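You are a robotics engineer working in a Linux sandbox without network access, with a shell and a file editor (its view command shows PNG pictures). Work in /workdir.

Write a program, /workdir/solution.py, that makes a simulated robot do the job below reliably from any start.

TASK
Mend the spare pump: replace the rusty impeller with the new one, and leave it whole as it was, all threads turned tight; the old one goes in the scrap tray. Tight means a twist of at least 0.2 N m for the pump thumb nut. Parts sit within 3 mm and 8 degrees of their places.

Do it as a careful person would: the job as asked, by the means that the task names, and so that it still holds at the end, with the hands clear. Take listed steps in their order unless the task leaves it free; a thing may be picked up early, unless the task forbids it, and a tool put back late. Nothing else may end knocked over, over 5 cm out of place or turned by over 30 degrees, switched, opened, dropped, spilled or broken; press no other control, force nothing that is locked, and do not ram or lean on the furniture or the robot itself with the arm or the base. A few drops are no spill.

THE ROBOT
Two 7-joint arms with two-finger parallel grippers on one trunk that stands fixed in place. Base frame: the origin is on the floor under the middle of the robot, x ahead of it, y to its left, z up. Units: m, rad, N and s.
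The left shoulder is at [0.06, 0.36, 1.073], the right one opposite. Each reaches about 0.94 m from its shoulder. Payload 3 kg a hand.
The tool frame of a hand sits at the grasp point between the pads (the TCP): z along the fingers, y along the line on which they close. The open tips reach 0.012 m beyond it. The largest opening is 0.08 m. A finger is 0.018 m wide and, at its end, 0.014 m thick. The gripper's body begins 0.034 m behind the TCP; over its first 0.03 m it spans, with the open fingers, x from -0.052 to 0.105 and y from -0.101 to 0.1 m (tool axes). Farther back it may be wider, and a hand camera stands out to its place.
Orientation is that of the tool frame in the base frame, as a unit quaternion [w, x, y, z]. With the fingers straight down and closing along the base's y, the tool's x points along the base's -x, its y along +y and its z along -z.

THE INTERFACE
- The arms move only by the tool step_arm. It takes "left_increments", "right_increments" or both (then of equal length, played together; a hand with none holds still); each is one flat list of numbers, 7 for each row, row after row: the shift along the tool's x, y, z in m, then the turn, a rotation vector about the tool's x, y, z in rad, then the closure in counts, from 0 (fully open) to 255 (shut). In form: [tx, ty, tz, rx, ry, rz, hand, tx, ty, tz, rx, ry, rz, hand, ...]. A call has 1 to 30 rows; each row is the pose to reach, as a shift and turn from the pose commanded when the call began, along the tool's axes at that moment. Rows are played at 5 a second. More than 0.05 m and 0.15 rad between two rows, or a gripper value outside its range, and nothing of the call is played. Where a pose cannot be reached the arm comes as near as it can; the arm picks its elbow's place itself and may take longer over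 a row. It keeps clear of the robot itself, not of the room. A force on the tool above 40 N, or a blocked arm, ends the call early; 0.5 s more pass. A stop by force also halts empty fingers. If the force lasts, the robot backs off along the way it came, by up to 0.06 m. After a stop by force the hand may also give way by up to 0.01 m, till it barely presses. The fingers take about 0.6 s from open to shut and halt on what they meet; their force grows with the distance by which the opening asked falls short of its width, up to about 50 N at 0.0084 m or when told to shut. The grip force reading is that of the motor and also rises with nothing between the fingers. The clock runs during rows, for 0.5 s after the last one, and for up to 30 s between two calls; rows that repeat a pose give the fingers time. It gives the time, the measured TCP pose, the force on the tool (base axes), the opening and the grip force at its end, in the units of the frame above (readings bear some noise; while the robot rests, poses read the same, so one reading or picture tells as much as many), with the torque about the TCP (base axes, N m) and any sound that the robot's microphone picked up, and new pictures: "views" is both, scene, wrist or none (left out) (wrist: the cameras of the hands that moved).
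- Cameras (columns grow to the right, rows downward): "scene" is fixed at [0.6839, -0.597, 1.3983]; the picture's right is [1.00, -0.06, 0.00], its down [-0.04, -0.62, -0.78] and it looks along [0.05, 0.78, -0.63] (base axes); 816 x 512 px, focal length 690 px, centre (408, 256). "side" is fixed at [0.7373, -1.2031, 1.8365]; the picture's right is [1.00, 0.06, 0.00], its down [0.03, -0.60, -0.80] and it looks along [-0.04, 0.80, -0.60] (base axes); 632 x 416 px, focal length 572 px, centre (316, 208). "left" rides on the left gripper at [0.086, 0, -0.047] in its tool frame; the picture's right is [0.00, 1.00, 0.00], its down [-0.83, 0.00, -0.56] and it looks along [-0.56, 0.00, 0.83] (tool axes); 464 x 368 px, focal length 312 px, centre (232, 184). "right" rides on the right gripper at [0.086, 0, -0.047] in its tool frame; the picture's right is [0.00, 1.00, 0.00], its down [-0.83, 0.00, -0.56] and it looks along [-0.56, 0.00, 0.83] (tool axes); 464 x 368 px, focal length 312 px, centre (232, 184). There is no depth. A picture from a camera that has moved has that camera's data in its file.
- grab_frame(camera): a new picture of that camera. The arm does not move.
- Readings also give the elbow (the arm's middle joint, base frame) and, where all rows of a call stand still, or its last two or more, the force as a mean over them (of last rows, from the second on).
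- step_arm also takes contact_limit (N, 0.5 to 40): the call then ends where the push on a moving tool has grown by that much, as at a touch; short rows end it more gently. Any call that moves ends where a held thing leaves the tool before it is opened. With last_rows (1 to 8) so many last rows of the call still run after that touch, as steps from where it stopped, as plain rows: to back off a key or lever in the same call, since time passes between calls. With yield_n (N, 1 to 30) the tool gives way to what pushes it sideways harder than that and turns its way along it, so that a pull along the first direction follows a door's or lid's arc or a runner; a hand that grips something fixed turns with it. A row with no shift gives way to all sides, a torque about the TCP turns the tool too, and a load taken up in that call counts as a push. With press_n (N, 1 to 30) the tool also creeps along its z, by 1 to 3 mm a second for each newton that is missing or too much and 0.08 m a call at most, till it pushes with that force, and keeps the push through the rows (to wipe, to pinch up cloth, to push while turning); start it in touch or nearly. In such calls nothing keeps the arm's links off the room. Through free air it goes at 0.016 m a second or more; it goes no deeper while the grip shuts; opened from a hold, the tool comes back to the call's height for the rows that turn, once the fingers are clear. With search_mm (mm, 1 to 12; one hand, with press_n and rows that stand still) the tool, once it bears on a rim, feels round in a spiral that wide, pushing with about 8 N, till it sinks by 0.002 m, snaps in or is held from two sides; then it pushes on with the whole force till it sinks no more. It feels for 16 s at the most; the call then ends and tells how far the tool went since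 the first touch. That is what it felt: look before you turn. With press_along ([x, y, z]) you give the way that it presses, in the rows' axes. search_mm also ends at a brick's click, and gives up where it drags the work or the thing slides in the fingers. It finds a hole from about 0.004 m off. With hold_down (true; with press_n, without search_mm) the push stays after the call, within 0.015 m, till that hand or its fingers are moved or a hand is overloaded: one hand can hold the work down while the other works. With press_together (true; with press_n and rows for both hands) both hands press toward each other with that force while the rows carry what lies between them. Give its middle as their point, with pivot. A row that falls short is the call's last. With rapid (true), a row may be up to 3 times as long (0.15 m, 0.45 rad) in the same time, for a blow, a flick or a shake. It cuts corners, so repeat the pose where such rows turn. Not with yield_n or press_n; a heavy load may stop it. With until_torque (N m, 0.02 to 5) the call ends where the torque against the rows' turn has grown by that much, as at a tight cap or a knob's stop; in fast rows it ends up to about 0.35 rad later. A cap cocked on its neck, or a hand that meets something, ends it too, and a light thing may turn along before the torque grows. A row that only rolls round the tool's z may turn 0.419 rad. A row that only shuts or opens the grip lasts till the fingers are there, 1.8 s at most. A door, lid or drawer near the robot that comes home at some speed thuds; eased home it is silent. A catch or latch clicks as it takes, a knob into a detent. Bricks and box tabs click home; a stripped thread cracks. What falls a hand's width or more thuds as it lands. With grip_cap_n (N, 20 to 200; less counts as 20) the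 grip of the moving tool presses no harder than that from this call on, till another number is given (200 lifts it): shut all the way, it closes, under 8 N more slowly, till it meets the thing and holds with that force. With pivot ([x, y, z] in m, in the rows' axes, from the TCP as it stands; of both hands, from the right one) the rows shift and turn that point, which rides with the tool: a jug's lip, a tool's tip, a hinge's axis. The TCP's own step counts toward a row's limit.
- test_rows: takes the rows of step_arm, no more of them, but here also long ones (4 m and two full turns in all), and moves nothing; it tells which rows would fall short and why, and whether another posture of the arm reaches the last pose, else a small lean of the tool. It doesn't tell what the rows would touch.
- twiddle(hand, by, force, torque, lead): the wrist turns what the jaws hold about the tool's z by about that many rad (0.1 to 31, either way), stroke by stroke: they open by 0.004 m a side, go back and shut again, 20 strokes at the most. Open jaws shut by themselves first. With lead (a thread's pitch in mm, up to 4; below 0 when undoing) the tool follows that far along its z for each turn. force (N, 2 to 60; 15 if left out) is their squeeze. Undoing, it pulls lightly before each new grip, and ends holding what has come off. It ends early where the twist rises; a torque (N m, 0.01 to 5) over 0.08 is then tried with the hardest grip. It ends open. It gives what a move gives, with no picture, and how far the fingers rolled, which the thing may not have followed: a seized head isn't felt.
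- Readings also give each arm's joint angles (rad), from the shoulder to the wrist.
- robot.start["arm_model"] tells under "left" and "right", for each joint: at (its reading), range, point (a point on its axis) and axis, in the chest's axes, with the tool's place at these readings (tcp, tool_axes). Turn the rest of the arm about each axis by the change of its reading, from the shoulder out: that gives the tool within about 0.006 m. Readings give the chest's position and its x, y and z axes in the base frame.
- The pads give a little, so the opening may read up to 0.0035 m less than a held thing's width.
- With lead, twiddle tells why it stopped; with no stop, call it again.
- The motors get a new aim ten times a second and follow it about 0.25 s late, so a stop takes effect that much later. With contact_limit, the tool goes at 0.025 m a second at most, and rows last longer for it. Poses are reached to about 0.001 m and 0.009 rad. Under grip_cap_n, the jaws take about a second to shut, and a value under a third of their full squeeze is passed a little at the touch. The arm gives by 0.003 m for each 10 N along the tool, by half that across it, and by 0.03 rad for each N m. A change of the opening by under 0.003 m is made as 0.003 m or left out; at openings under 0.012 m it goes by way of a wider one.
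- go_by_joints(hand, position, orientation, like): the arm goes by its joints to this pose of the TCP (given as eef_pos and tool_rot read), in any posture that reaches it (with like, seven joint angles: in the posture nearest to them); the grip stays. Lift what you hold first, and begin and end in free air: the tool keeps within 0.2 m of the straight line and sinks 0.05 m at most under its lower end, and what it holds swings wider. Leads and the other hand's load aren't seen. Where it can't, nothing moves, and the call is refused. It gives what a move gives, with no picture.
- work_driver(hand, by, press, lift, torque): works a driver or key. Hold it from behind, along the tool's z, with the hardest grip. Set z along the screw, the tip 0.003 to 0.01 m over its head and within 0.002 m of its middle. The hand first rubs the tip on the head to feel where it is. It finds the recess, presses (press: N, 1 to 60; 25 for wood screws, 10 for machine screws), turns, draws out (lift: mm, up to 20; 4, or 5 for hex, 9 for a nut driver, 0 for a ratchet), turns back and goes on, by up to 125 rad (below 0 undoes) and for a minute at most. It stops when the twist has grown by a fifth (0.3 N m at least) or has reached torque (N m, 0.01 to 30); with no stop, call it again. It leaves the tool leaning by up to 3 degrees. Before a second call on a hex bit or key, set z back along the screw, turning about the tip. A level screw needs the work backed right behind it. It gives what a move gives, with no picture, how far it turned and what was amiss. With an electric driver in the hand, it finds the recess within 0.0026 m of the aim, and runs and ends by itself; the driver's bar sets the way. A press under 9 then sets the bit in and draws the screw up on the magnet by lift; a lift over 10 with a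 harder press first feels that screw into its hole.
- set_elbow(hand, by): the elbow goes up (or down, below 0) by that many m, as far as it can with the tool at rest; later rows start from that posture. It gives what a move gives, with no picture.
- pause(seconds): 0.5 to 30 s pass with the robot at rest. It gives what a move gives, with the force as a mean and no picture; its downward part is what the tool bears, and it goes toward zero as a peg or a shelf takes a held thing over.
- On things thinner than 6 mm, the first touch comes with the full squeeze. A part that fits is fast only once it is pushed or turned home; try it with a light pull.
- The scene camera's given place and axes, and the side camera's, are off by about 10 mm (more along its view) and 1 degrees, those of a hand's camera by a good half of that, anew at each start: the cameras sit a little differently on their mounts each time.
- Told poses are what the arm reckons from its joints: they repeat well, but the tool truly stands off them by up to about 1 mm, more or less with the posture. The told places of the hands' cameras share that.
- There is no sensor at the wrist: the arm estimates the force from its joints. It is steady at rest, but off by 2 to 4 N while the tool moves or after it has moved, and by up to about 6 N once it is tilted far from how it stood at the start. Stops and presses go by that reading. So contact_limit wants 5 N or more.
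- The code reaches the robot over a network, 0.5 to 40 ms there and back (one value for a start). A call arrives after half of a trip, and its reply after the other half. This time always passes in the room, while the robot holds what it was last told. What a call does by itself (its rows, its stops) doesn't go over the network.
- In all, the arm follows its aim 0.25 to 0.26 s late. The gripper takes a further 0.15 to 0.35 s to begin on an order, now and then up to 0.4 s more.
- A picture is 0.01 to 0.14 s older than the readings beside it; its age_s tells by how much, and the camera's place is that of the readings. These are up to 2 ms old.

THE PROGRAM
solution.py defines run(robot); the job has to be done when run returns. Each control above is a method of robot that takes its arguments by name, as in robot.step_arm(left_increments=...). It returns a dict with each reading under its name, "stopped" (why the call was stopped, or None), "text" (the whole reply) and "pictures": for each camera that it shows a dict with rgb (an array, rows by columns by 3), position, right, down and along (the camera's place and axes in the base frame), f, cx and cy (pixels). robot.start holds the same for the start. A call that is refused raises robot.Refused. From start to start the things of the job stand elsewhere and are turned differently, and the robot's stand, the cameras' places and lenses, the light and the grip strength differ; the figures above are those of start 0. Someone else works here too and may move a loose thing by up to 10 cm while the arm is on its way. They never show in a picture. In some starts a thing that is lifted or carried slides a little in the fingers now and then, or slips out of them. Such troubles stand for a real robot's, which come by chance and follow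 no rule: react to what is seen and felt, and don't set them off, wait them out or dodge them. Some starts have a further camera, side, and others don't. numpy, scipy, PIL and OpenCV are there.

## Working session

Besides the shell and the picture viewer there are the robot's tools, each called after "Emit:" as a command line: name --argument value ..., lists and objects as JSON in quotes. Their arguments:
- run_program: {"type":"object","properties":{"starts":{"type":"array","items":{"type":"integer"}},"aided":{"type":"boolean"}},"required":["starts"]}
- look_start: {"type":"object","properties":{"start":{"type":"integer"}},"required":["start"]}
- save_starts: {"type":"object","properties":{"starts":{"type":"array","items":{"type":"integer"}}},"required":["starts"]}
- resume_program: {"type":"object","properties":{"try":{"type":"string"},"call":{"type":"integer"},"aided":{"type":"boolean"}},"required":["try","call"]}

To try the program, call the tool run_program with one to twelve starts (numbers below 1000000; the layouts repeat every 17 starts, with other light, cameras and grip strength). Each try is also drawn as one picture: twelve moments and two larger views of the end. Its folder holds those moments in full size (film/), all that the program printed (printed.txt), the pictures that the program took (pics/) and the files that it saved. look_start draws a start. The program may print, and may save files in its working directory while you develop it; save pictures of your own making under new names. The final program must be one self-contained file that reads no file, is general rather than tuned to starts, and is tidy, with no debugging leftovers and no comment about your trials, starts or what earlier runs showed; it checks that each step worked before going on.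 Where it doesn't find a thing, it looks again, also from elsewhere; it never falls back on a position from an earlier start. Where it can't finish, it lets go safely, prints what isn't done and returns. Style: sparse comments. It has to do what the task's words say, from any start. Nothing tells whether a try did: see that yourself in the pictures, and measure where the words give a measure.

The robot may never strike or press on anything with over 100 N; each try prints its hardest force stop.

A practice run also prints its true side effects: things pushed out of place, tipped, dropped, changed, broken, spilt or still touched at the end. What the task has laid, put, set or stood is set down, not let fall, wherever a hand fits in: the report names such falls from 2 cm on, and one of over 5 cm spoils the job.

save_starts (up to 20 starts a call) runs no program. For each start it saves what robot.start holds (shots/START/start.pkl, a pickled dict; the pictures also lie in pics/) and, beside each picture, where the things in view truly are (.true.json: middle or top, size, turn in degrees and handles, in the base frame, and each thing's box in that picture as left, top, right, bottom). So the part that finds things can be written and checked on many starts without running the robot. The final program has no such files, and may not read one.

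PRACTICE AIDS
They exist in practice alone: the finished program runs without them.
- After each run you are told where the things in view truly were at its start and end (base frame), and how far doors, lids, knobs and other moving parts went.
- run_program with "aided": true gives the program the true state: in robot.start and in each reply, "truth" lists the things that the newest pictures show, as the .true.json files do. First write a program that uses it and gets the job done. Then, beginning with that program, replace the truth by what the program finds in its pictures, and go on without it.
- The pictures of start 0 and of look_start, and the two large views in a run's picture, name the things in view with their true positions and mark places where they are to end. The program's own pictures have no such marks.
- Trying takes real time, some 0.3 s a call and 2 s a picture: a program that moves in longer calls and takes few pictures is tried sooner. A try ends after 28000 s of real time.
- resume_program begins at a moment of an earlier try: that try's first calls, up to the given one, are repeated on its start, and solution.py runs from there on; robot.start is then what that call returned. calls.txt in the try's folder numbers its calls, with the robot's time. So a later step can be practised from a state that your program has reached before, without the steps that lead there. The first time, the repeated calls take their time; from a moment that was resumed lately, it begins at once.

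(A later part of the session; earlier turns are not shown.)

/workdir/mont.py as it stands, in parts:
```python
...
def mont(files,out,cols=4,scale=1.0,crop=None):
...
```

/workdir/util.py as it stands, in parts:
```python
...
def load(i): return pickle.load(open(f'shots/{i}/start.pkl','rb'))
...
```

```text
pump 11.8 [ 0.7667 -0.0669  0.9146] 194.4 0.08 0.0 [0.732, -0.228, 0.758] 7.0 0  [0.601, 0.134, 0.755]  {}
pump 14.2 [ 0.767  -0.0668  0.88  ] 45.2 0.08 0.1 [0.732, -0.228, 0.758] 7.0 0  [0.601, 0.134, 0.755]  {}
touch t 17.4 p [0.7673, -0.0668, 0.8443] err [0. 0. 0.] yaw 45.2 tilt [0.1 0. ] F [1.4, -0.2, 0.8] M [-0.05, 0.21, 0.32] w 0.0206 ff 0.1 stopped in row 7 (right hand): the force on the tool changed by as much as was asked; the commanded pose now lies on the row's line, as far along as the tool got 
imp 20.5 [ 0.7306 -0.228   0.9   ] 45.2 0.0606 0.1 [0.732, -0.228, 0.758] 7.0 0  [0.601, 0.134, 0.755]  {}
imp 22.3 [ 0.7314 -0.2278  0.8299] 45.2 0.0606 0.1 [0.732, -0.228, 0.758] 7.0 0  [0.601, 0.134, 0.755]  {}
held 26.5 [ 0.7309 -0.2285  0.7729] 45.2 0.0184 37.0 [0.732, -0.228, 0.758] 7.0 0 [-1.1 -0.4 14.9] [0.601, 0.134, 0.755]  {}
held 28.2 [ 0.7309 -0.2279  0.8601] 45.2 0.0184 36.6 [0.732, -0.227, 0.845] 7.0 0 [-1.4 -0.1 15.1] [0.601, 0.134, 0.755]  {}
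held 31.6 [ 0.7312 -0.228   0.8603] 44.7 0.0184 37.3 [0.732, -0.228, 0.845] 7.0 0 [-0.6 -0.5 15.3] [0.601, 0.134, 0.755]  {}
down 35.3 [ 0.7311 -0.2279  0.7733] 44.8 0.0184 37.1 [0.732, -0.228, 0.758] 7.0 0 [-0.6 -0.7 15.3] [0.601, 0.134, 0.755] stopped in row 9 (right hand): the force on the tool changed by as much as was asked; the  {}
imp 37.9 [ 0.732  -0.228   0.8592] 44.8 0.0483 0.0 [0.732, -0.228, 0.758] 7.0 0  [0.601, 0.134, 0.755]  {}
98.19368600845337 37.9

start 15: the program ran to its end; ended at 40 s after 39 calls; force stops 0; side effects: none; picture: runs/012_start15/film.png
truly, at the start (base frame, m): new impeller middle [0.763, -0.331, 0.758], turned 110.0 degrees; clear pump cover middle [0.704, -0.059, 0.812], turned -45.0 degrees; pump thumb nut middle [0.738, -0.026, 0.809], turned -45.0 degrees; pump thumb nut middle [0.64, -0.052, 0.809], turned -45.0 degrees; pump thumb nut middle [0.712, -0.123, 0.809], turned -45.0 degrees; rusty impeller middle [0.697, -0.067, 0.791], turned -45.0 degrees; scrap top [0.53, 0.134, 0.744], turned -45.0 degrees; scrap tray middle [0.53, 0.134, 0.755], turned -45.0 degrees
truly, at the end (base frame, m): new impeller middle [0.799, -0.385, 0.758], turned 106.0 degrees; clear pump cover middle [0.704, -0.059, 0.812], turned -45.0 degrees; pump thumb nut middle [0.738, -0.026, 0.809], turned -45.0 degrees; pump thumb nut middle [0.64, -0.052, 0.809], turned -45.0 degrees; pump thumb nut middle [0.712, -0.123, 0.809], turned -45.0 degrees; rusty impeller middle [0.697, -0.067, 0.791], turned -45.0 degrees; scrap top [0.53, 0.134, 0.744], turned -45.0 degrees; blue end cap middle [1.05, -0.357, 0.752], turned -45.0 degrees; clear pressure barrel middle [1.131, -0.424, 0.806], turned -45.0 degrees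; leaflet middle [0.92, -0.008, 0.873], turned -42.0 degrees
over 4.4 [ 0.6518 -0.0874  1.0597] 24.6 0.0802 0.2 [0.763, -0.331, 0.758] 110.0 0  [0.53, 0.134, 0.755]  {}
pump 6.2 [ 0.6974 -0.0665  0.96  ] -61.2 0.0802 0.1 [0.763, -0.331, 0.758] 110.0 0  [0.53, 0.134, 0.755]  {}
pump 7.9 [ 0.6971 -0.0669  0.9097] 24.8 0.0802 0.0 [0.763, -0.331, 0.758] 110.0 0  [0.53, 0.134, 0.755]  {}
pump 9.6 [ 0.6968 -0.0664  0.8995] 110.7 0.0802 0.1 [0.763, -0.331, 0.758] 110.0 0  [0.53, 0.134, 0.755]  {}
pump 11.3 [ 0.6969 -0.0672  0.9148] 196.6 0.0802 0.0 [0.763, -0.331, 0.758] 110.0 0  [0.53, 0.134, 0.755]  {}
pump 13.6 [ 0.697  -0.0668  0.8802] 45.0 0.0802 0.2 [0.763, -0.331, 0.758] 110.0 0  [0.53, 0.134, 0.755]  {}
touch t 16.6 p [0.6972, -0.0672, 0.8444] err [0. 0. 0.] yaw 45.0 tilt [-0.   0.1] F [-1.0, -2.8, 0.1] M [0.29, -0.16, 0.04] w 0.0205 ff 0.1 stopped in row 6 (right hand): the force on the tool changed by as much as was asked; the commanded pose now lies on the row's line, as far along as the tool got 
imp 20.3 [ 0.7628 -0.3315  0.8998] 45.0 0.0604 0.2 [0.763, -0.331, 0.758] 110.0 0  [0.53, 0.134, 0.755]  {}
imp 22.1 [ 0.7622 -0.3303  0.83  ] 45.0 0.0604 0.1 [0.798, -0.378, 0.758] 111.0 0  [0.53, 0.134, 0.755]  {}
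imp 24.7 [ 0.7976 -0.3779  0.8299] 45.0 0.0604 0.0 [0.802, -0.383, 0.758] 111.0 0  [0.53, 0.134, 0.755]  {}
held 29.4 [ 0.7978 -0.3782  0.773 ] 45.0 0.0182 42.9 [0.797, -0.379, 0.758] 112.0 0 [ 1.1  0.  15. ] [0.53, 0.134, 0.755]  {}
held 31.1 [ 0.7975 -0.3779  0.8596] 45.0 0.0182 43.0 [0.797, -0.378, 0.844] 112.0 0 [ 0.5  0.3 15.6] [0.53, 0.134, 0.755]  {}
held 34.6 [ 0.7972 -0.3779  0.8589] 44.9 0.0182 43.0 [0.797, -0.378, 0.844] 112.0 0 [ 0.2  0.1 14.9] [0.53, 0.134, 0.755]  {}
down 37.7 [ 0.7983 -0.3786  0.7883] 45.0 0.0 33.2 [0.799, -0.385, 0.758] 106.0 0 [ 4.1 -5.  30.3] [0.53, 0.134, 0.755] stopped in row 3 (right hand): the force on the tool changed by as much as was asked; the  {}
imp 39.9 [ 0.7983 -0.3777  0.8601] 45.0 0.049 0.0 [0.799, -0.385, 0.758] 106.0 0  [0.53, 0.134, 0.755]  {}
92.29405736923218 39.9
```

```bash
cd /workdir && ls && cat util.py mont.py pr.sh && cat dev/base0.py && cat dev/e8.py
```

```text
dev
mont.py
pics
pr.sh
runs
shots
solution.py
start0
tmp
util.py
import json,glob,pickle,numpy as np
def load(i): return pickle.load(open(f'shots/{i}/start.pkl','rb'))
def truth(i):
    th={}
    for f in glob.glob(f'shots/{i}/pics/*.true.json'):
        for t in json.load(open(f))['things']:
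            th[(t['name'],tuple(t.get('centre',t.get('top'))))]=t
    out={}
    for k in sorted(th): out.setdefault(k[0],[]).append(th[k])
    return out
import sys,cv2,numpy as np,os
def mont(files,out,cols=4,scale=1.0,crop=None):
    ims=[]
    for f in files:
        im=cv2.imread(f) if isinstance(f,str) else f
        if crop: im=im[crop[1]:crop[3],crop[0]:crop[2]]
        im=cv2.resize(im,None,fx=scale,fy=scale,interpolation=cv2.INTER_CUBIC if scale>1 else cv2.INTER_AREA)
        if ims and im.shape!=ims[0].shape: im=cv2.resize(im,ims[0].shape[1::-1])
        if isinstance(f,str): cv2.putText(im,os.path.basename(f)[:-4],(4,16),0,.5,(0,255,255),1)
        ims.append(im)
    while len(ims)%cols: ims.append(ims[0]*0)
    cv2.imwrite(out,np.vstack([np.hstack(ims[j:j+cols]) for j in range(0,len(ims),cols)]))
if __name__=='__main__':
    crop=[int(v) for v in os.environ['CROP'].split(',')] if 'CROP' in os.environ else None
    mont(sys.argv[3:],'tmp/m.png',int(sys.argv[1]),float(sys.argv[2]),crop)
sed -e 's/stopped in row \([0-9]*\) ([a-z]* hand): the force on the tool changed.*got/TOUCH/' -e "s/{'stops so far.*//" -e 's/ err \[0. 0. 0.\]//' "$@" | cut -c1-260
import numpy as np, pickle, os
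from scipy.spatial.transform import Rotation as Rot

def down(yaw):
    return Rot.from_euler('z', yaw).as_matrix() @ np.diag([-1., 1., -1.])
wrap = lambda a: (a + np.pi) % (2 * np.pi) - np.pi

class Arm:
    def __init__(s, robot, name):
        s.r, s.name, s.last, s.grip = robot, name, robot.start, 0
        s.log = []
        s.sync()
    def sync(s):
        s.cp, s.cR = s.p, s.R
    @property
    def p(s): return np.array(s.last[s.name + '_eef_pos'])
    @property
    def F(s): return np.array(s.last[s.name + '_ft_force'])
    @property
    def R(s):
        w, x, y, z = s.last[s.name + '_tool_rot']
        return Rot.from_quat([x, y, z, w]).as_matrix()
    def yaw_of(s, R):
        q = s.last[s.name + '_joint angles']; sg = 1 if s.name == 'left' else -1
        guess = np.arctan2(s.p[1] - sg * .36, s.p[0] - .06) + sg * q[6]
        return guess + wrap(np.arctan2(-R[1, 0], -R[0, 0]) - guess)
    def show(s, tag):
        l, n = s.last, s.name
        y = s.yaw_of(s.R)
        e = Rot.from_matrix(s.R @ down(y).T).as_rotvec()
        print(tag, 't', l['time_s'], 'p', l[n + '_eef_pos'], 'err', ((s.p - s.cp) * 1000).round(1), 'yaw', np.degrees(y).round(1), 'tilt', np.degrees(e[:2]).round(1), 'F', l[n + '_ft_force'], 'M', l[n + '_moment'], 'w', l[n + '_gripper_width'], 'ff', l[n + '_finger_force'], l['stopped'] or '', {k: v for k, v in l.items() if not k.startswith(('left', 'right', 'chest', 'time', 'text', 'stopped', 'truth', 'pictures'))} or '')
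    def poses(s, poses, **kw):
        while poses:
            part, poses = poses[:30], poses[30:]
            rows = [[*(s.cR.T @ (p - s.cp)), *Rot.from_matrix(s.cR.T @ R).as_rotvec(), g] for p, R, g in part]
            s.last = s.r.step_arm(**{s.name + '_increments': [float(v) for r in rows for v in r]}, **kw)
            if s.last['stopped'] or 'press_n' in kw or 'yield_n' in kw:
                s.sync(); break
            s.cp, s.cR = part[-1][:2]
        return s.last
    def move(s, p=None, yaw=None, step=0.04, turn=0.14, grip=None, hold=0, **kw):
        if grip is not None: s.grip = grip
        y0 = s.yaw_of(s.cR); t0 = Rot.from_matrix(s.cR @ down(y0).T).as_rotvec()
        p = s.cp if p is None else np.array(p, float); yaw = y0 if yaw is None else yaw
        n = int(max(1, np.ceil(np.linalg.norm(p - s.cp) / step), np.ceil(abs(yaw - y0) / turn)))
        P = [(s.cp + (p - s.cp) * u, Rot.from_rotvec(t0 * (1 - u)).as_matrix() @ down(y0 + (yaw - y0) * u), s.grip) for u in np.arange(1, n + 1) / n]
        return s.poses(P + [P[-1]] * hold, **kw)
    def fingers(s, g, **kw):
        s.grip = g
        return s.poses([(s.cp, s.cR, g)], **kw)
    def pause(s, t=0.5):
        s.last = s.r.pause(seconds=t)
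    def snap(s, tag, cam=None):
        r = s.r.grab_frame(camera=cam or s.name)
        s.log.append((tag, r, dict(s.last)))
        pickle.dump(s.log, open(f'log_{s.name}.pkl', 'wb'))
        return r
    def tr(s, name):
        r = s.snap('tr')
        print('   TRUTH', [(t['centre'], t['yaw'], t['tilt']) for t in r['truth'] if name in t['name']])
import time
def run(robot):
    t0 = time.time()
    a = Arm(robot, 'right'); b = Arm(robot, 'left')
    known = {}
    def get(n):
        for t in a.last['truth']: known[t['name']] = t
        return np.array(known[n]['centre'])
    c = get('rusty impeller')[:2]; Y = np.radians(known['rusty impeller']['yaw'] + 90)
    b.move([0.36, 0.42, 1.1], 0)
    az = np.arctan2(c[1] + .36, c[0] - .06); u = np.array([np.cos(az), np.sin(az)])
    def snap(tag):
        r = a.snap(tag)
        for t in r['truth']: known[t['name']] = t
        t = known['new impeller']
        print(tag, a.last['time_s'], a.p, round(np.degrees(a.yaw_of(a.R)), 1), a.last['right_gripper_width'], a.last['right_finger_force'], t['centre'], t['yaw'], t['tilt'], (a.R.T @ (np.array(t['centre']) - a.p) * 1000).round(1) if a.grip == 255 else '', known['scrap tray']['centre'], (a.last['stopped'] or '')[:90], {k: v for k, v in a.last.items() if not k.startswith(('left', 'right', 'chest', 'time', 'text', 'stop', 'truth', 'pictures'))})
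    a.move([*(c - .05 * u), 1.06], az, hold=1); snap('over')
    for z, dy in ((0.96, -1.5), (0.91, 0), (0.90, 1.5), (0.915, 3.0)):
        a.move([*c, z], az + dy, turn=0.4, rapid=True, hold=2); snap('pump')
    a.move([*c, 0.88], Y, turn=0.4, rapid=True, hold=2); snap('pump')
    a.move([*c, 0.852], grip=190); a.move([*c, 0.835], step=0.002, contact_limit=5); a.show('touch')
    a.move([*c, 0.90], grip=60)
    p = get('new impeller')[:2]
    a.move([*p, 0.90], hold=1); snap('imp')
    p = get('new impeller')[:2]
    a.move([*p, 0.90]); a.move([*p, 0.83], hold=1); snap('imp')
    if np.linalg.norm(get('new impeller')[:2] - p) > .003:
        p = get('new impeller')[:2]; a.move([*a.cp[:2], 0.86]); a.move([*p, 0.86]); a.move([*p, 0.83], hold=1); snap('imp')
    a.move([*p, 0.773], grip=120, step=0.005, contact_limit=10, hold=1)
    a.fingers(255); snap('held')
    a.move([*p, 0.86], step=0.015); snap('held')
    a.move([*(p - 0.1 * u), 0.87], Y + .5, step=0.02); a.move([*p, 0.86], Y, step=0.02); snap('held')
    a.move([*p, 0.785], step=0.02); a.move([*p, 0.765], step=0.002, contact_limit=5); snap('down')
    a.fingers(100); a.move([*p, 0.86], hold=1); snap('imp')
    print(time.time() - t0, a.last['time_s'])
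```

View /workdir/start0/pics/000_scene.png

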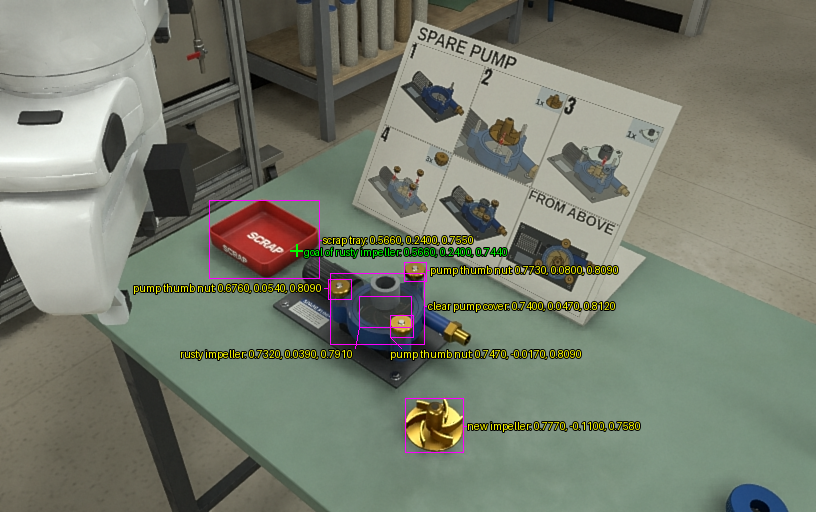

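```bash
cd /workdir && ls runs/012_start1/pics | head -40 && python3 mont.py 4 0.9 $(ls runs/012_start1/pics/*right*.png | head -12)
```

```text
000_left.json
000_left.png
000_right.json
000_right.png
000_scene.json
000_scene.png
000_side.json
000_side.png
003_right.json
003_right.png
006_right.json
006_right.png
008_right.json
008_right.png
010_right.json
010_right.png
013_right.json
013_right.png
015_right.json
015_right.png
021_right.json
021_right.png
024_right.json
024_right.png
028_right.json
028_right.png
030_right.json
030_right.png
034_right.json
034_right.png
037_right.json
037_right.png
041_right.json
041_right.png
```

View /workdir/tmp/m.png

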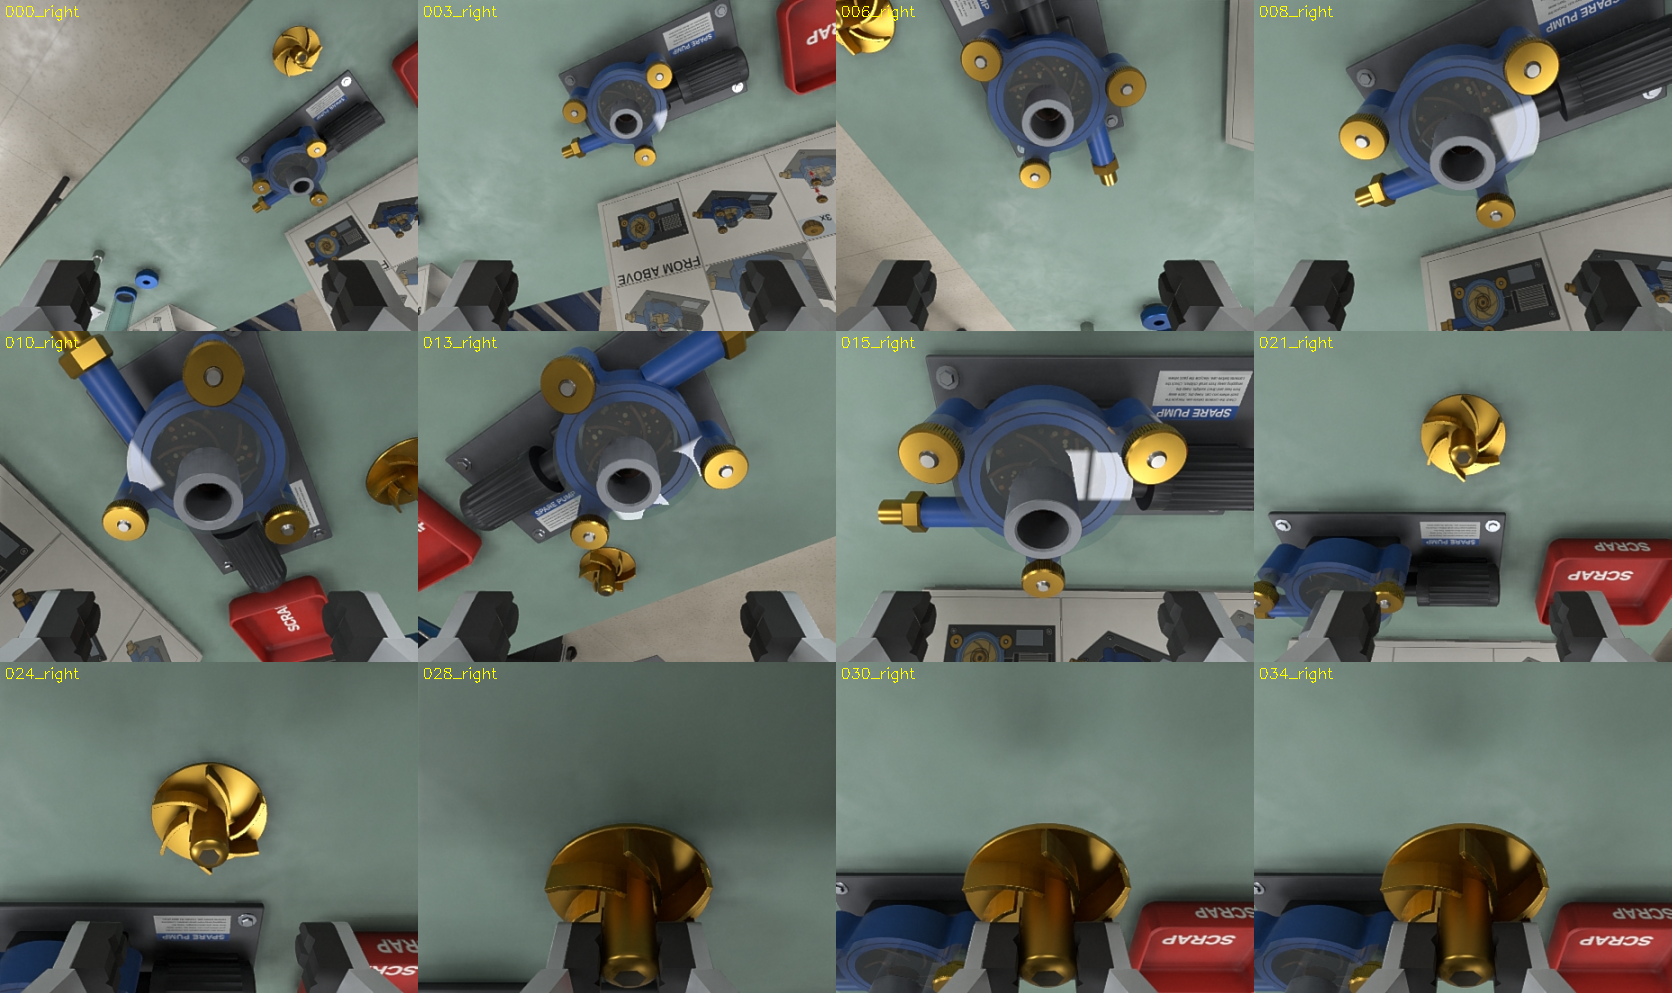

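```bash
cd /workdir && python3 - <<'E'
import pickle,cv2,numpy as np
from mont import mont
ims=[]
for d in ['005','007','008','009']:
    L=pickle.load(open(f'runs/{d}_start2/log_right.pkl','rb'))
    for i,(tag,r,l) in enumerate(L):
        if 'right' not in r['pictures']: continue
        if tag=='tr': continue
        im=np.ascontiguousarray(r['pictures']['right']['rgb'][...,::-1])
        cv2.putText(im,f'{d}:{i} {tag} z{l["right_eef_pos"][2]}',(4,18),0,.6,(0,255,255),2)
        ims.append(im)
print(len(ims))
mont(ims[:36],'tmp/m.png',6,0.62)
E
```

```text
21
```

View /workdir/tmp/m.png

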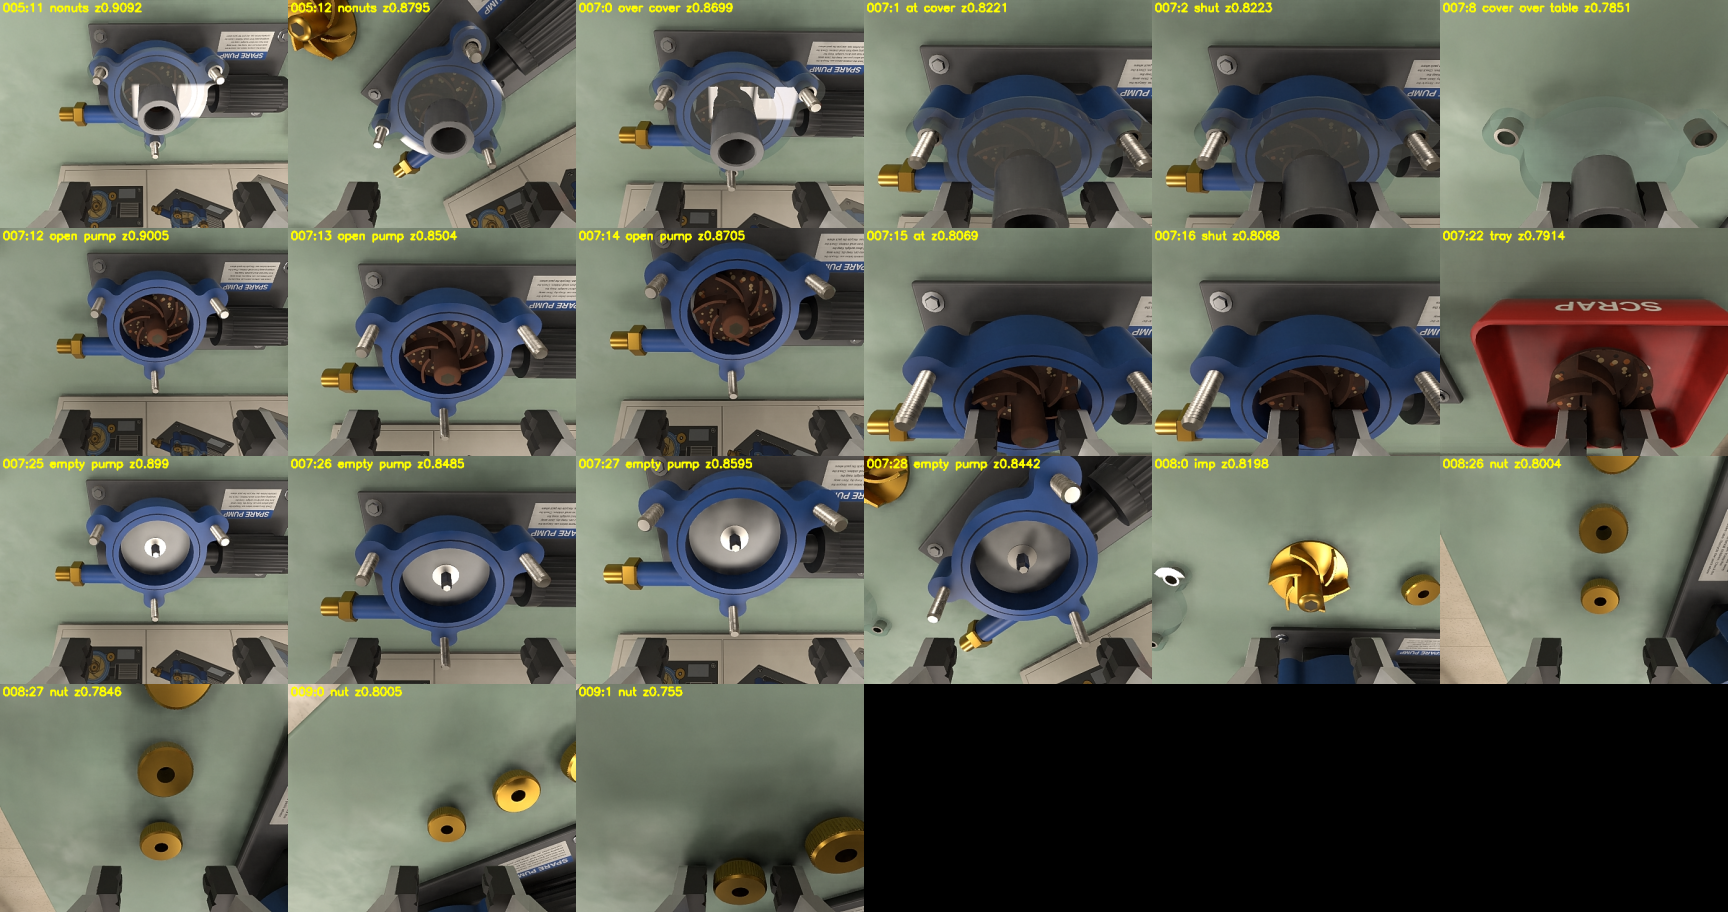

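```bash
cd /workdir && cat dev/e3.py | head -60; echo ------; cat dev/e6.py; echo -----; cat dev/e7.py; bash pr.sh runs/009_start2/printed.txt | cut -c1-200 | tail -32; ls runs
```

```text
def run(robot):
    a = Arm(robot, 'right')
    c = np.array([0.6605, -0.1025])
    a.move([*c, 0.87], 0.785, grip=60); a.snap('over cover')
    a.move([*c, 0.822], step=0.01, hold=2); a.show('at cover'); a.snap('at cover')
    a.fingers(255, grip_cap_n=200); a.show('shut'); a.snap('shut')
    a.move([*c, 0.835], step=0.002); a.show('lift'); a.tr('cover')
    a.move([*c, 0.86], step=0.003); a.show('lift'); a.tr('cover')
    a.move([*c, 0.90], step=0.01); a.show('lift'); a.tr('cover'); a.snap('s', 'scene'); a.snap('s', 'side')
    s = (0.73, -0.31)
    a.move([*s, 0.90]); a.move([*s, 0.785]); a.snap('cover over table')
    a.move([*s, 0.76], step=0.002, contact_limit=5); a.show('down'); a.tr('cover')
    a.fingers(60); a.move([*s, 0.83]); a.tr('cover'); a.move([*s, 0.90]); a.tr('cover')
    a.move([*c, 0.90], grip=0); a.snap('open pump')
    a.move([*c, 0.85]); a.snap('open pump')
    a.move([*(c + [.02, .02]), 0.87]); a.snap('open pump')
    a.move([*c, 0.85], grip=150)
    a.move([*c, 0.806], step=0.004, contact_limit=6, hold=2); a.show('at imp'); a.snap('at')
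    a.fingers(255); a.show('shut'); a.snap('shut')
    for z in (0.81, 0.816, 0.826, 0.84, 0.88):
        a.move([*c, z], step=0.002); a.show('lift'); a.tr('rusty')
    a.move([0.495, 0.099, 0.88]); a.move([0.495, 0.099, 0.79]); a.snap('tray')
    a.move([0.495, 0.099, 0.765], step=0.002, contact_limit=5); a.show('down'); a.tr('rusty')
    a.fingers(120); a.move([0.495, 0.099, 0.88]); a.tr('rusty')
    a.move([*c, 0.90], grip=0); a.snap('empty pump')
    a.move([*c, 0.85]); a.snap('empty pump')
    a.move([*(c + [.02, .02]), 0.86]); a.snap('empty pump')
    a.move([*(c + [.02, .0]), 0.845], 0); a.snap('empty pump')
    a.move([*c, 0.90], 0.785)
------
import time
def run(robot):
    a = Arm(robot, 'right'); Y = np.radians(45); n = np.array([0.6755, -0.158]); z = 0.817
    t0 = time.time()
    def T(): return [(t['centre'][2], t['yaw']) for t in a.last['truth'] if 'nut' in t['name'] and t['centre'][2] > .8]
    def sh(tag): print(tag, round(np.degrees(a.yaw_of(a.cR)), 1), round(np.degrees(a.yaw_of(a.R)), 1), a.last['right_moment'][2], T(), (a.last['stopped'] or '')[:70], [k for k in a.last if 'sound' in k or 'hear' in k])
    a.fingers(135); a.move([*n, z]); a.move([*n, z], 3 * Y, turn=0.4); a.fingers(255); a.tr('nut'); sh('shut')
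    for k in range(1, 19):
        a.move([*n, z], 3 * Y - np.radians(10 * k), turn=0.06); sh('t')
        if a.last['right_moment'][2] > 0.75: break
    a.tr('nut')
    for cap, tq, turn in ((200, 0.3, 0.03), (200, 0.4, 0.03), (20, 3, 0.05), (200, 0.4, 0.2), (200, 3, 0.05), (200, 3, 0.3)):
        a.fingers(135); sh('open'); a.move([*n, z], 3 * Y, turn=0.4); sh('back'); a.move([*n, z], 3 * Y - 0.1, turn=0.05); sh('free turn')
        a.fingers(255, grip_cap_n=cap); sh('shut')
        a.move([*n, z], 3 * Y - 0.9, turn=turn, until_torque=tq); sh(f'turn {cap} {tq} {turn}'); a.tr('nut')
    print(time.time() - t0, a.last['time_s'] - robot.start['time_s'])
-----
import time
def run(robot):
    a = Arm(robot, 'right'); Y = np.radians(45); n = np.array([0.6755, -0.158]); z = 0.816
    t0 = time.time()
    def T(): return [(t['centre'][2], t['yaw']) for t in a.last['truth'] if 'nut' in t['name'] and t['centre'][2] > .8]
    def sh(tag): print(tag, a.last['time_s'], round(np.degrees(a.yaw_of(a.R)), 1), a.p, a.last['right_moment'][2], T(), (a.last['stopped'] or '')[:200], {k: v for k, v in a.last.items() if not k.startswith(('left', 'right', 'chest', 'time', 'text', 'stop', 'truth', 'pictures'))})
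    a.fingers(135); a.move([*n, z]); a.move([*n, z], 3 * Y, turn=0.4); a.fingers(255); a.tr('nut'); sh('shut')
    a.move([*n, z], -Y, turn=0.4); sh('turned')
    for tq in (0.22, 0.3, 0.4, 0.6):
        a.fingers(135); a.move([*n, z], 2 * Y, turn=0.4); sh('back')
        a.last = robot.twiddle(hand='right', by=1.1, force=20, torque=tq, lead=1.25); a.sync(); sh(f'twiddle {tq}')
    for g in (135, 255):
      for turn in (0.04, 0.15):
        for tq in (0.1, 0.2, 0.3, 0.4, 0.5):
            if g == 135 and tq > 0.3: continue
            if g == 255 and tq < 0.3: continue
            if g == 255: a.fingers(135)
            a.move([*n, z], 2 * Y, turn=0.4, rapid=True, grip=135)
            if g == 255: a.fingers(g, grip_cap_n=200)
            a.move([*n, z], 2 * Y - 0.6, turn=turn, until_torque=tq); sh(f'turn g{g} tq{tq} v{turn}')
    print(time.time() - t0, a.last['time_s'] - robot.start['time_s'])
   TRUTH [([0.676, -0.159, 0.815], 179.0, 0), ([0.498, -0.11, 0.748], 43.0, 0), ([0.47, -0.078, 0.748], 126.0, 0)]
 shut t 710.8 p [0.676, -0.1582, 0.8205] err [ 0.5 -0.2  0.2] yaw 134.9 tilt [ 0.4 -0. ] F [1.3, 0.6, -1.8] M [0.28, 0.0, -0.01] w 0.0258 ff 36.9  
 turned t 713.4 p [0.6753, -0.1576, 0.8196] err [-0.2  0.4 -0.1] yaw -45.4 tilt [ 0.2 -0.1] F [0.3, 1.7, -1.2] M [0.36, 0.03, 0.09] w 0.0258 ff 37.0  
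   TRUTH [([0.676, -0.159, 0.814], -2.0, 0), ([0.498, -0.11, 0.748], 43.0, 0), ([0.47, -0.078, 0.748], 126.0, 0)]
 shut t 717.6 p [0.6758, -0.158, 0.8193] err [0.3 0.  0.2] yaw 134.9 tilt [ 0.1 -0. ] F [3.5, 2.1, -1.4] M [0.0, 0.1, 0.21] w 0.0258 ff 36.5  
 turned t 719.8 p [0.6754, -0.1579, 0.8187] err [-0.1  0.1  0.2] yaw -45.5 tilt [0.2 0.1] F [-0.6, 4.6, -1.2] M [-0.04, 0.27, 0.18] w 0.0258 ff 37.0  
   TRUTH [([0.676, -0.159, 0.814], 179.0, 0), ([0.498, -0.11, 0.748], 43.0, 0), ([0.47, -0.078, 0.748], 126.0, 0)]
 shut t 725.0 p [0.6761, -0.1585, 0.8186] err [ 0.6 -0.5  0.4] yaw 134.8 tilt [0.5 0. ] F [2.5, 2.5, -1.9] M [0.12, 0.14, -0.01] w 0.0258 ff 37.5  
 turned t 728.1 p [0.6751, -0.1574, 0.8178] err [-0.4  0.6  0.2] yaw -45.5 tilt [0.3 0. ] F [-0.9, 4.2, -1.5] M [0.25, 0.14, 0.08] w 0.0258 ff 37.0  
   TRUTH [([0.676, -0.159, 0.813], -1.0, 0), ([0.498, -0.11, 0.748], 43.0, 0), ([0.47, -0.078, 0.748], 126.0, 0)]
 shut t 733.4 p [0.6759, -0.1583, 0.8174] err [ 0.4 -0.3  0.1] yaw 134.7 tilt [ 0.4 -0. ] F [1.5, 0.9, 0.2] M [0.24, 0.0, 0.33] w 0.0258 ff 37.3  
 turned t 735.5 p [0.6755, -0.1579, 0.8165] err [ 0.   0.1 -0.2] yaw -45.5 tilt [ 0.2 -0.1] F [-1.5, 4.2, -0.9] M [0.13, 0.17, 0.14] w 0.0258 ff 36.7  
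   TRUTH [([0.676, -0.159, 0.813], 179.0, 0), ([0.498, -0.11, 0.748], 43.0, 0), ([0.47, -0.078, 0.748], 126.0, 0)]
 shut t 740.9 p [0.6758, -0.1581, 0.816] err [ 0.3 -0.1 -0. ] yaw 134.8 tilt [0.3 0. ] F [0.6, -0.1, -0.9] M [0.27, 0.08, 0.23] w 0.0255 ff 36.7  
 turned t 743.1 p [0.6756, -0.158, 0.8153] err [ 0.1  0.  -0.1] yaw -45.6 tilt [ 0.2 -0.1] F [-2.0, 1.8, 0.1] M [0.3, 0.0, 0.16] w 0.0255 ff 37.3  
   TRUTH [([0.676, -0.159, 0.812], -2.0, 0), ([0.498, -0.11, 0.748], 43.0, 0), ([0.47, -0.078, 0.748], 126.0, 0)]
 shut t 747.6 p [0.6761, -0.1586, 0.8151] err [ 0.6 -0.6  0.3] yaw 134.6 tilt [0.3 0. ] F [1.7, 2.9, -0.4] M [-0.03, 0.0, 0.23] w 0.0255 ff 36.8  
 turned t 749.7 p [0.6751, -0.1574, 0.8141] err [-0.4  0.6 -0.1] yaw -45.5 tilt [ 0.2 -0.1] F [-1.6, 4.0, -0.5] M [0.0, -0.05, 0.04] w 0.0255 ff 37.0  
   TRUTH [([0.676, -0.159, 0.811], 179.0, 0), ([0.498, -0.11, 0.748], 43.0, 0), ([0.47, -0.078, 0.748], 126.0, 0)]
 shut t 754.6 p [0.6761, -0.1583, 0.8142] err [ 0.6 -0.3  0.6] yaw 135.0 tilt [ 0.2 -0.2] F [0.8, 0.9, -0.1] M [0.33, 0.19, -0.03] w 0.0255 ff 36.9  
 turned t 758.4 p [0.6749, -0.1573, 0.8136] err [-0.6  0.7  0.6] yaw -45.4 tilt [0.4 0.2] F [-0.1, 4.2, 1.5] M [-0.02, -0.02, 0.24] w 0.0255 ff 36.9  
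   TRUTH [([0.676, -0.159, 0.811], 0.0, 0), ([0.498, -0.11, 0.748], 43.0, 0), ([0.47, -0.078, 0.748], 126.0, 0)]
 shut t 763.3 p [0.6761, -0.1583, 0.8141] err [ 0.6 -0.3  1. ] yaw 134.8 tilt [ 0.3 -0.1] F [3.9, -0.4, -0.8] M [0.29, 0.18, 0.18] w 0.0255 ff 36.9  
 turned t 772.0 p [0.6747, -0.1572, 0.8135] err [-0.8  0.8  1. ] yaw -45.0 tilt [ 0.6 -0. ] F [0.1, 4.2, 2.6] M [0.25, 0.3, 0.26] w 0.0255 ff 36.9  
   TRUTH [([0.676, -0.159, 0.81], -180.0, 0), ([0.498, -0.11, 0.748], 43.0, 0), ([0.47, -0.078, 0.748], 126.0, 0)]
 shut t 776.4 p [0.6797, -0.1621, 0.8137] err [ 4.2 -4.1  0.7] yaw 135.2 tilt [ 0.  -0.5] F [11.0, -6.2, -0.2] M [0.26, 0.23, -0.03] w 0.0255 ff 37.0  
 turned t 779.8 p [0.6735, -0.1639, 0.8135] yaw 71.2 tilt [-0.   0.8] F [1.6, -2.6, 1.2] M [0.64, 0.46, 0.24] w 0.0255 ff 36.7 stopped in row 12 (right hand): the torque grew by the amount asked; the 
   TRUTH [([0.676, -0.159, 0.81], 118.0, 0), ([0.498, -0.11, 0.748], 43.0, 0), ([0.47, -0.078, 0.748], 126.0, 0)]
stopped in row 12 (right hand): the torque grew by the amount asked; the commanded pose is now the measured one
pause t 780.9 p [0.6735, -0.1639, 0.8135] yaw 70.9 tilt [-0.   0.8] F [1.5, -2.8, 0.7] M [0.63, 0.46, 0.23] w 0.0255 ff 37.2  
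open t 781.8 p [0.6746, -0.1632, 0.8138] err [1.1 0.7 0.3] yaw 70.9 tilt [-0.4  0.8] F [0.0, -0.6, 0.9] M [0.45, 0.1, 0.21] w 0.0376 ff 0.2  
back t 782.9 p [0.6798, -0.1606, 0.813] err [ 4.3 -2.6  0.6] yaw 134.7 tilt [-0.6 -0.8] F [9.8, -6.0, 0.2] M [-0.08, 0.13, -0.2] w 0.0376 ff 1.0  
003_start2
004_start2
005_start2
006_start2
007_start2
008_start2
009_start2
010_start2
011_start2
012_start0
012_start1
012_start10
012_start11
012_start12
012_start14
012_start15
012_start3
012_start4
012_start5
012_start7
012_start9
```

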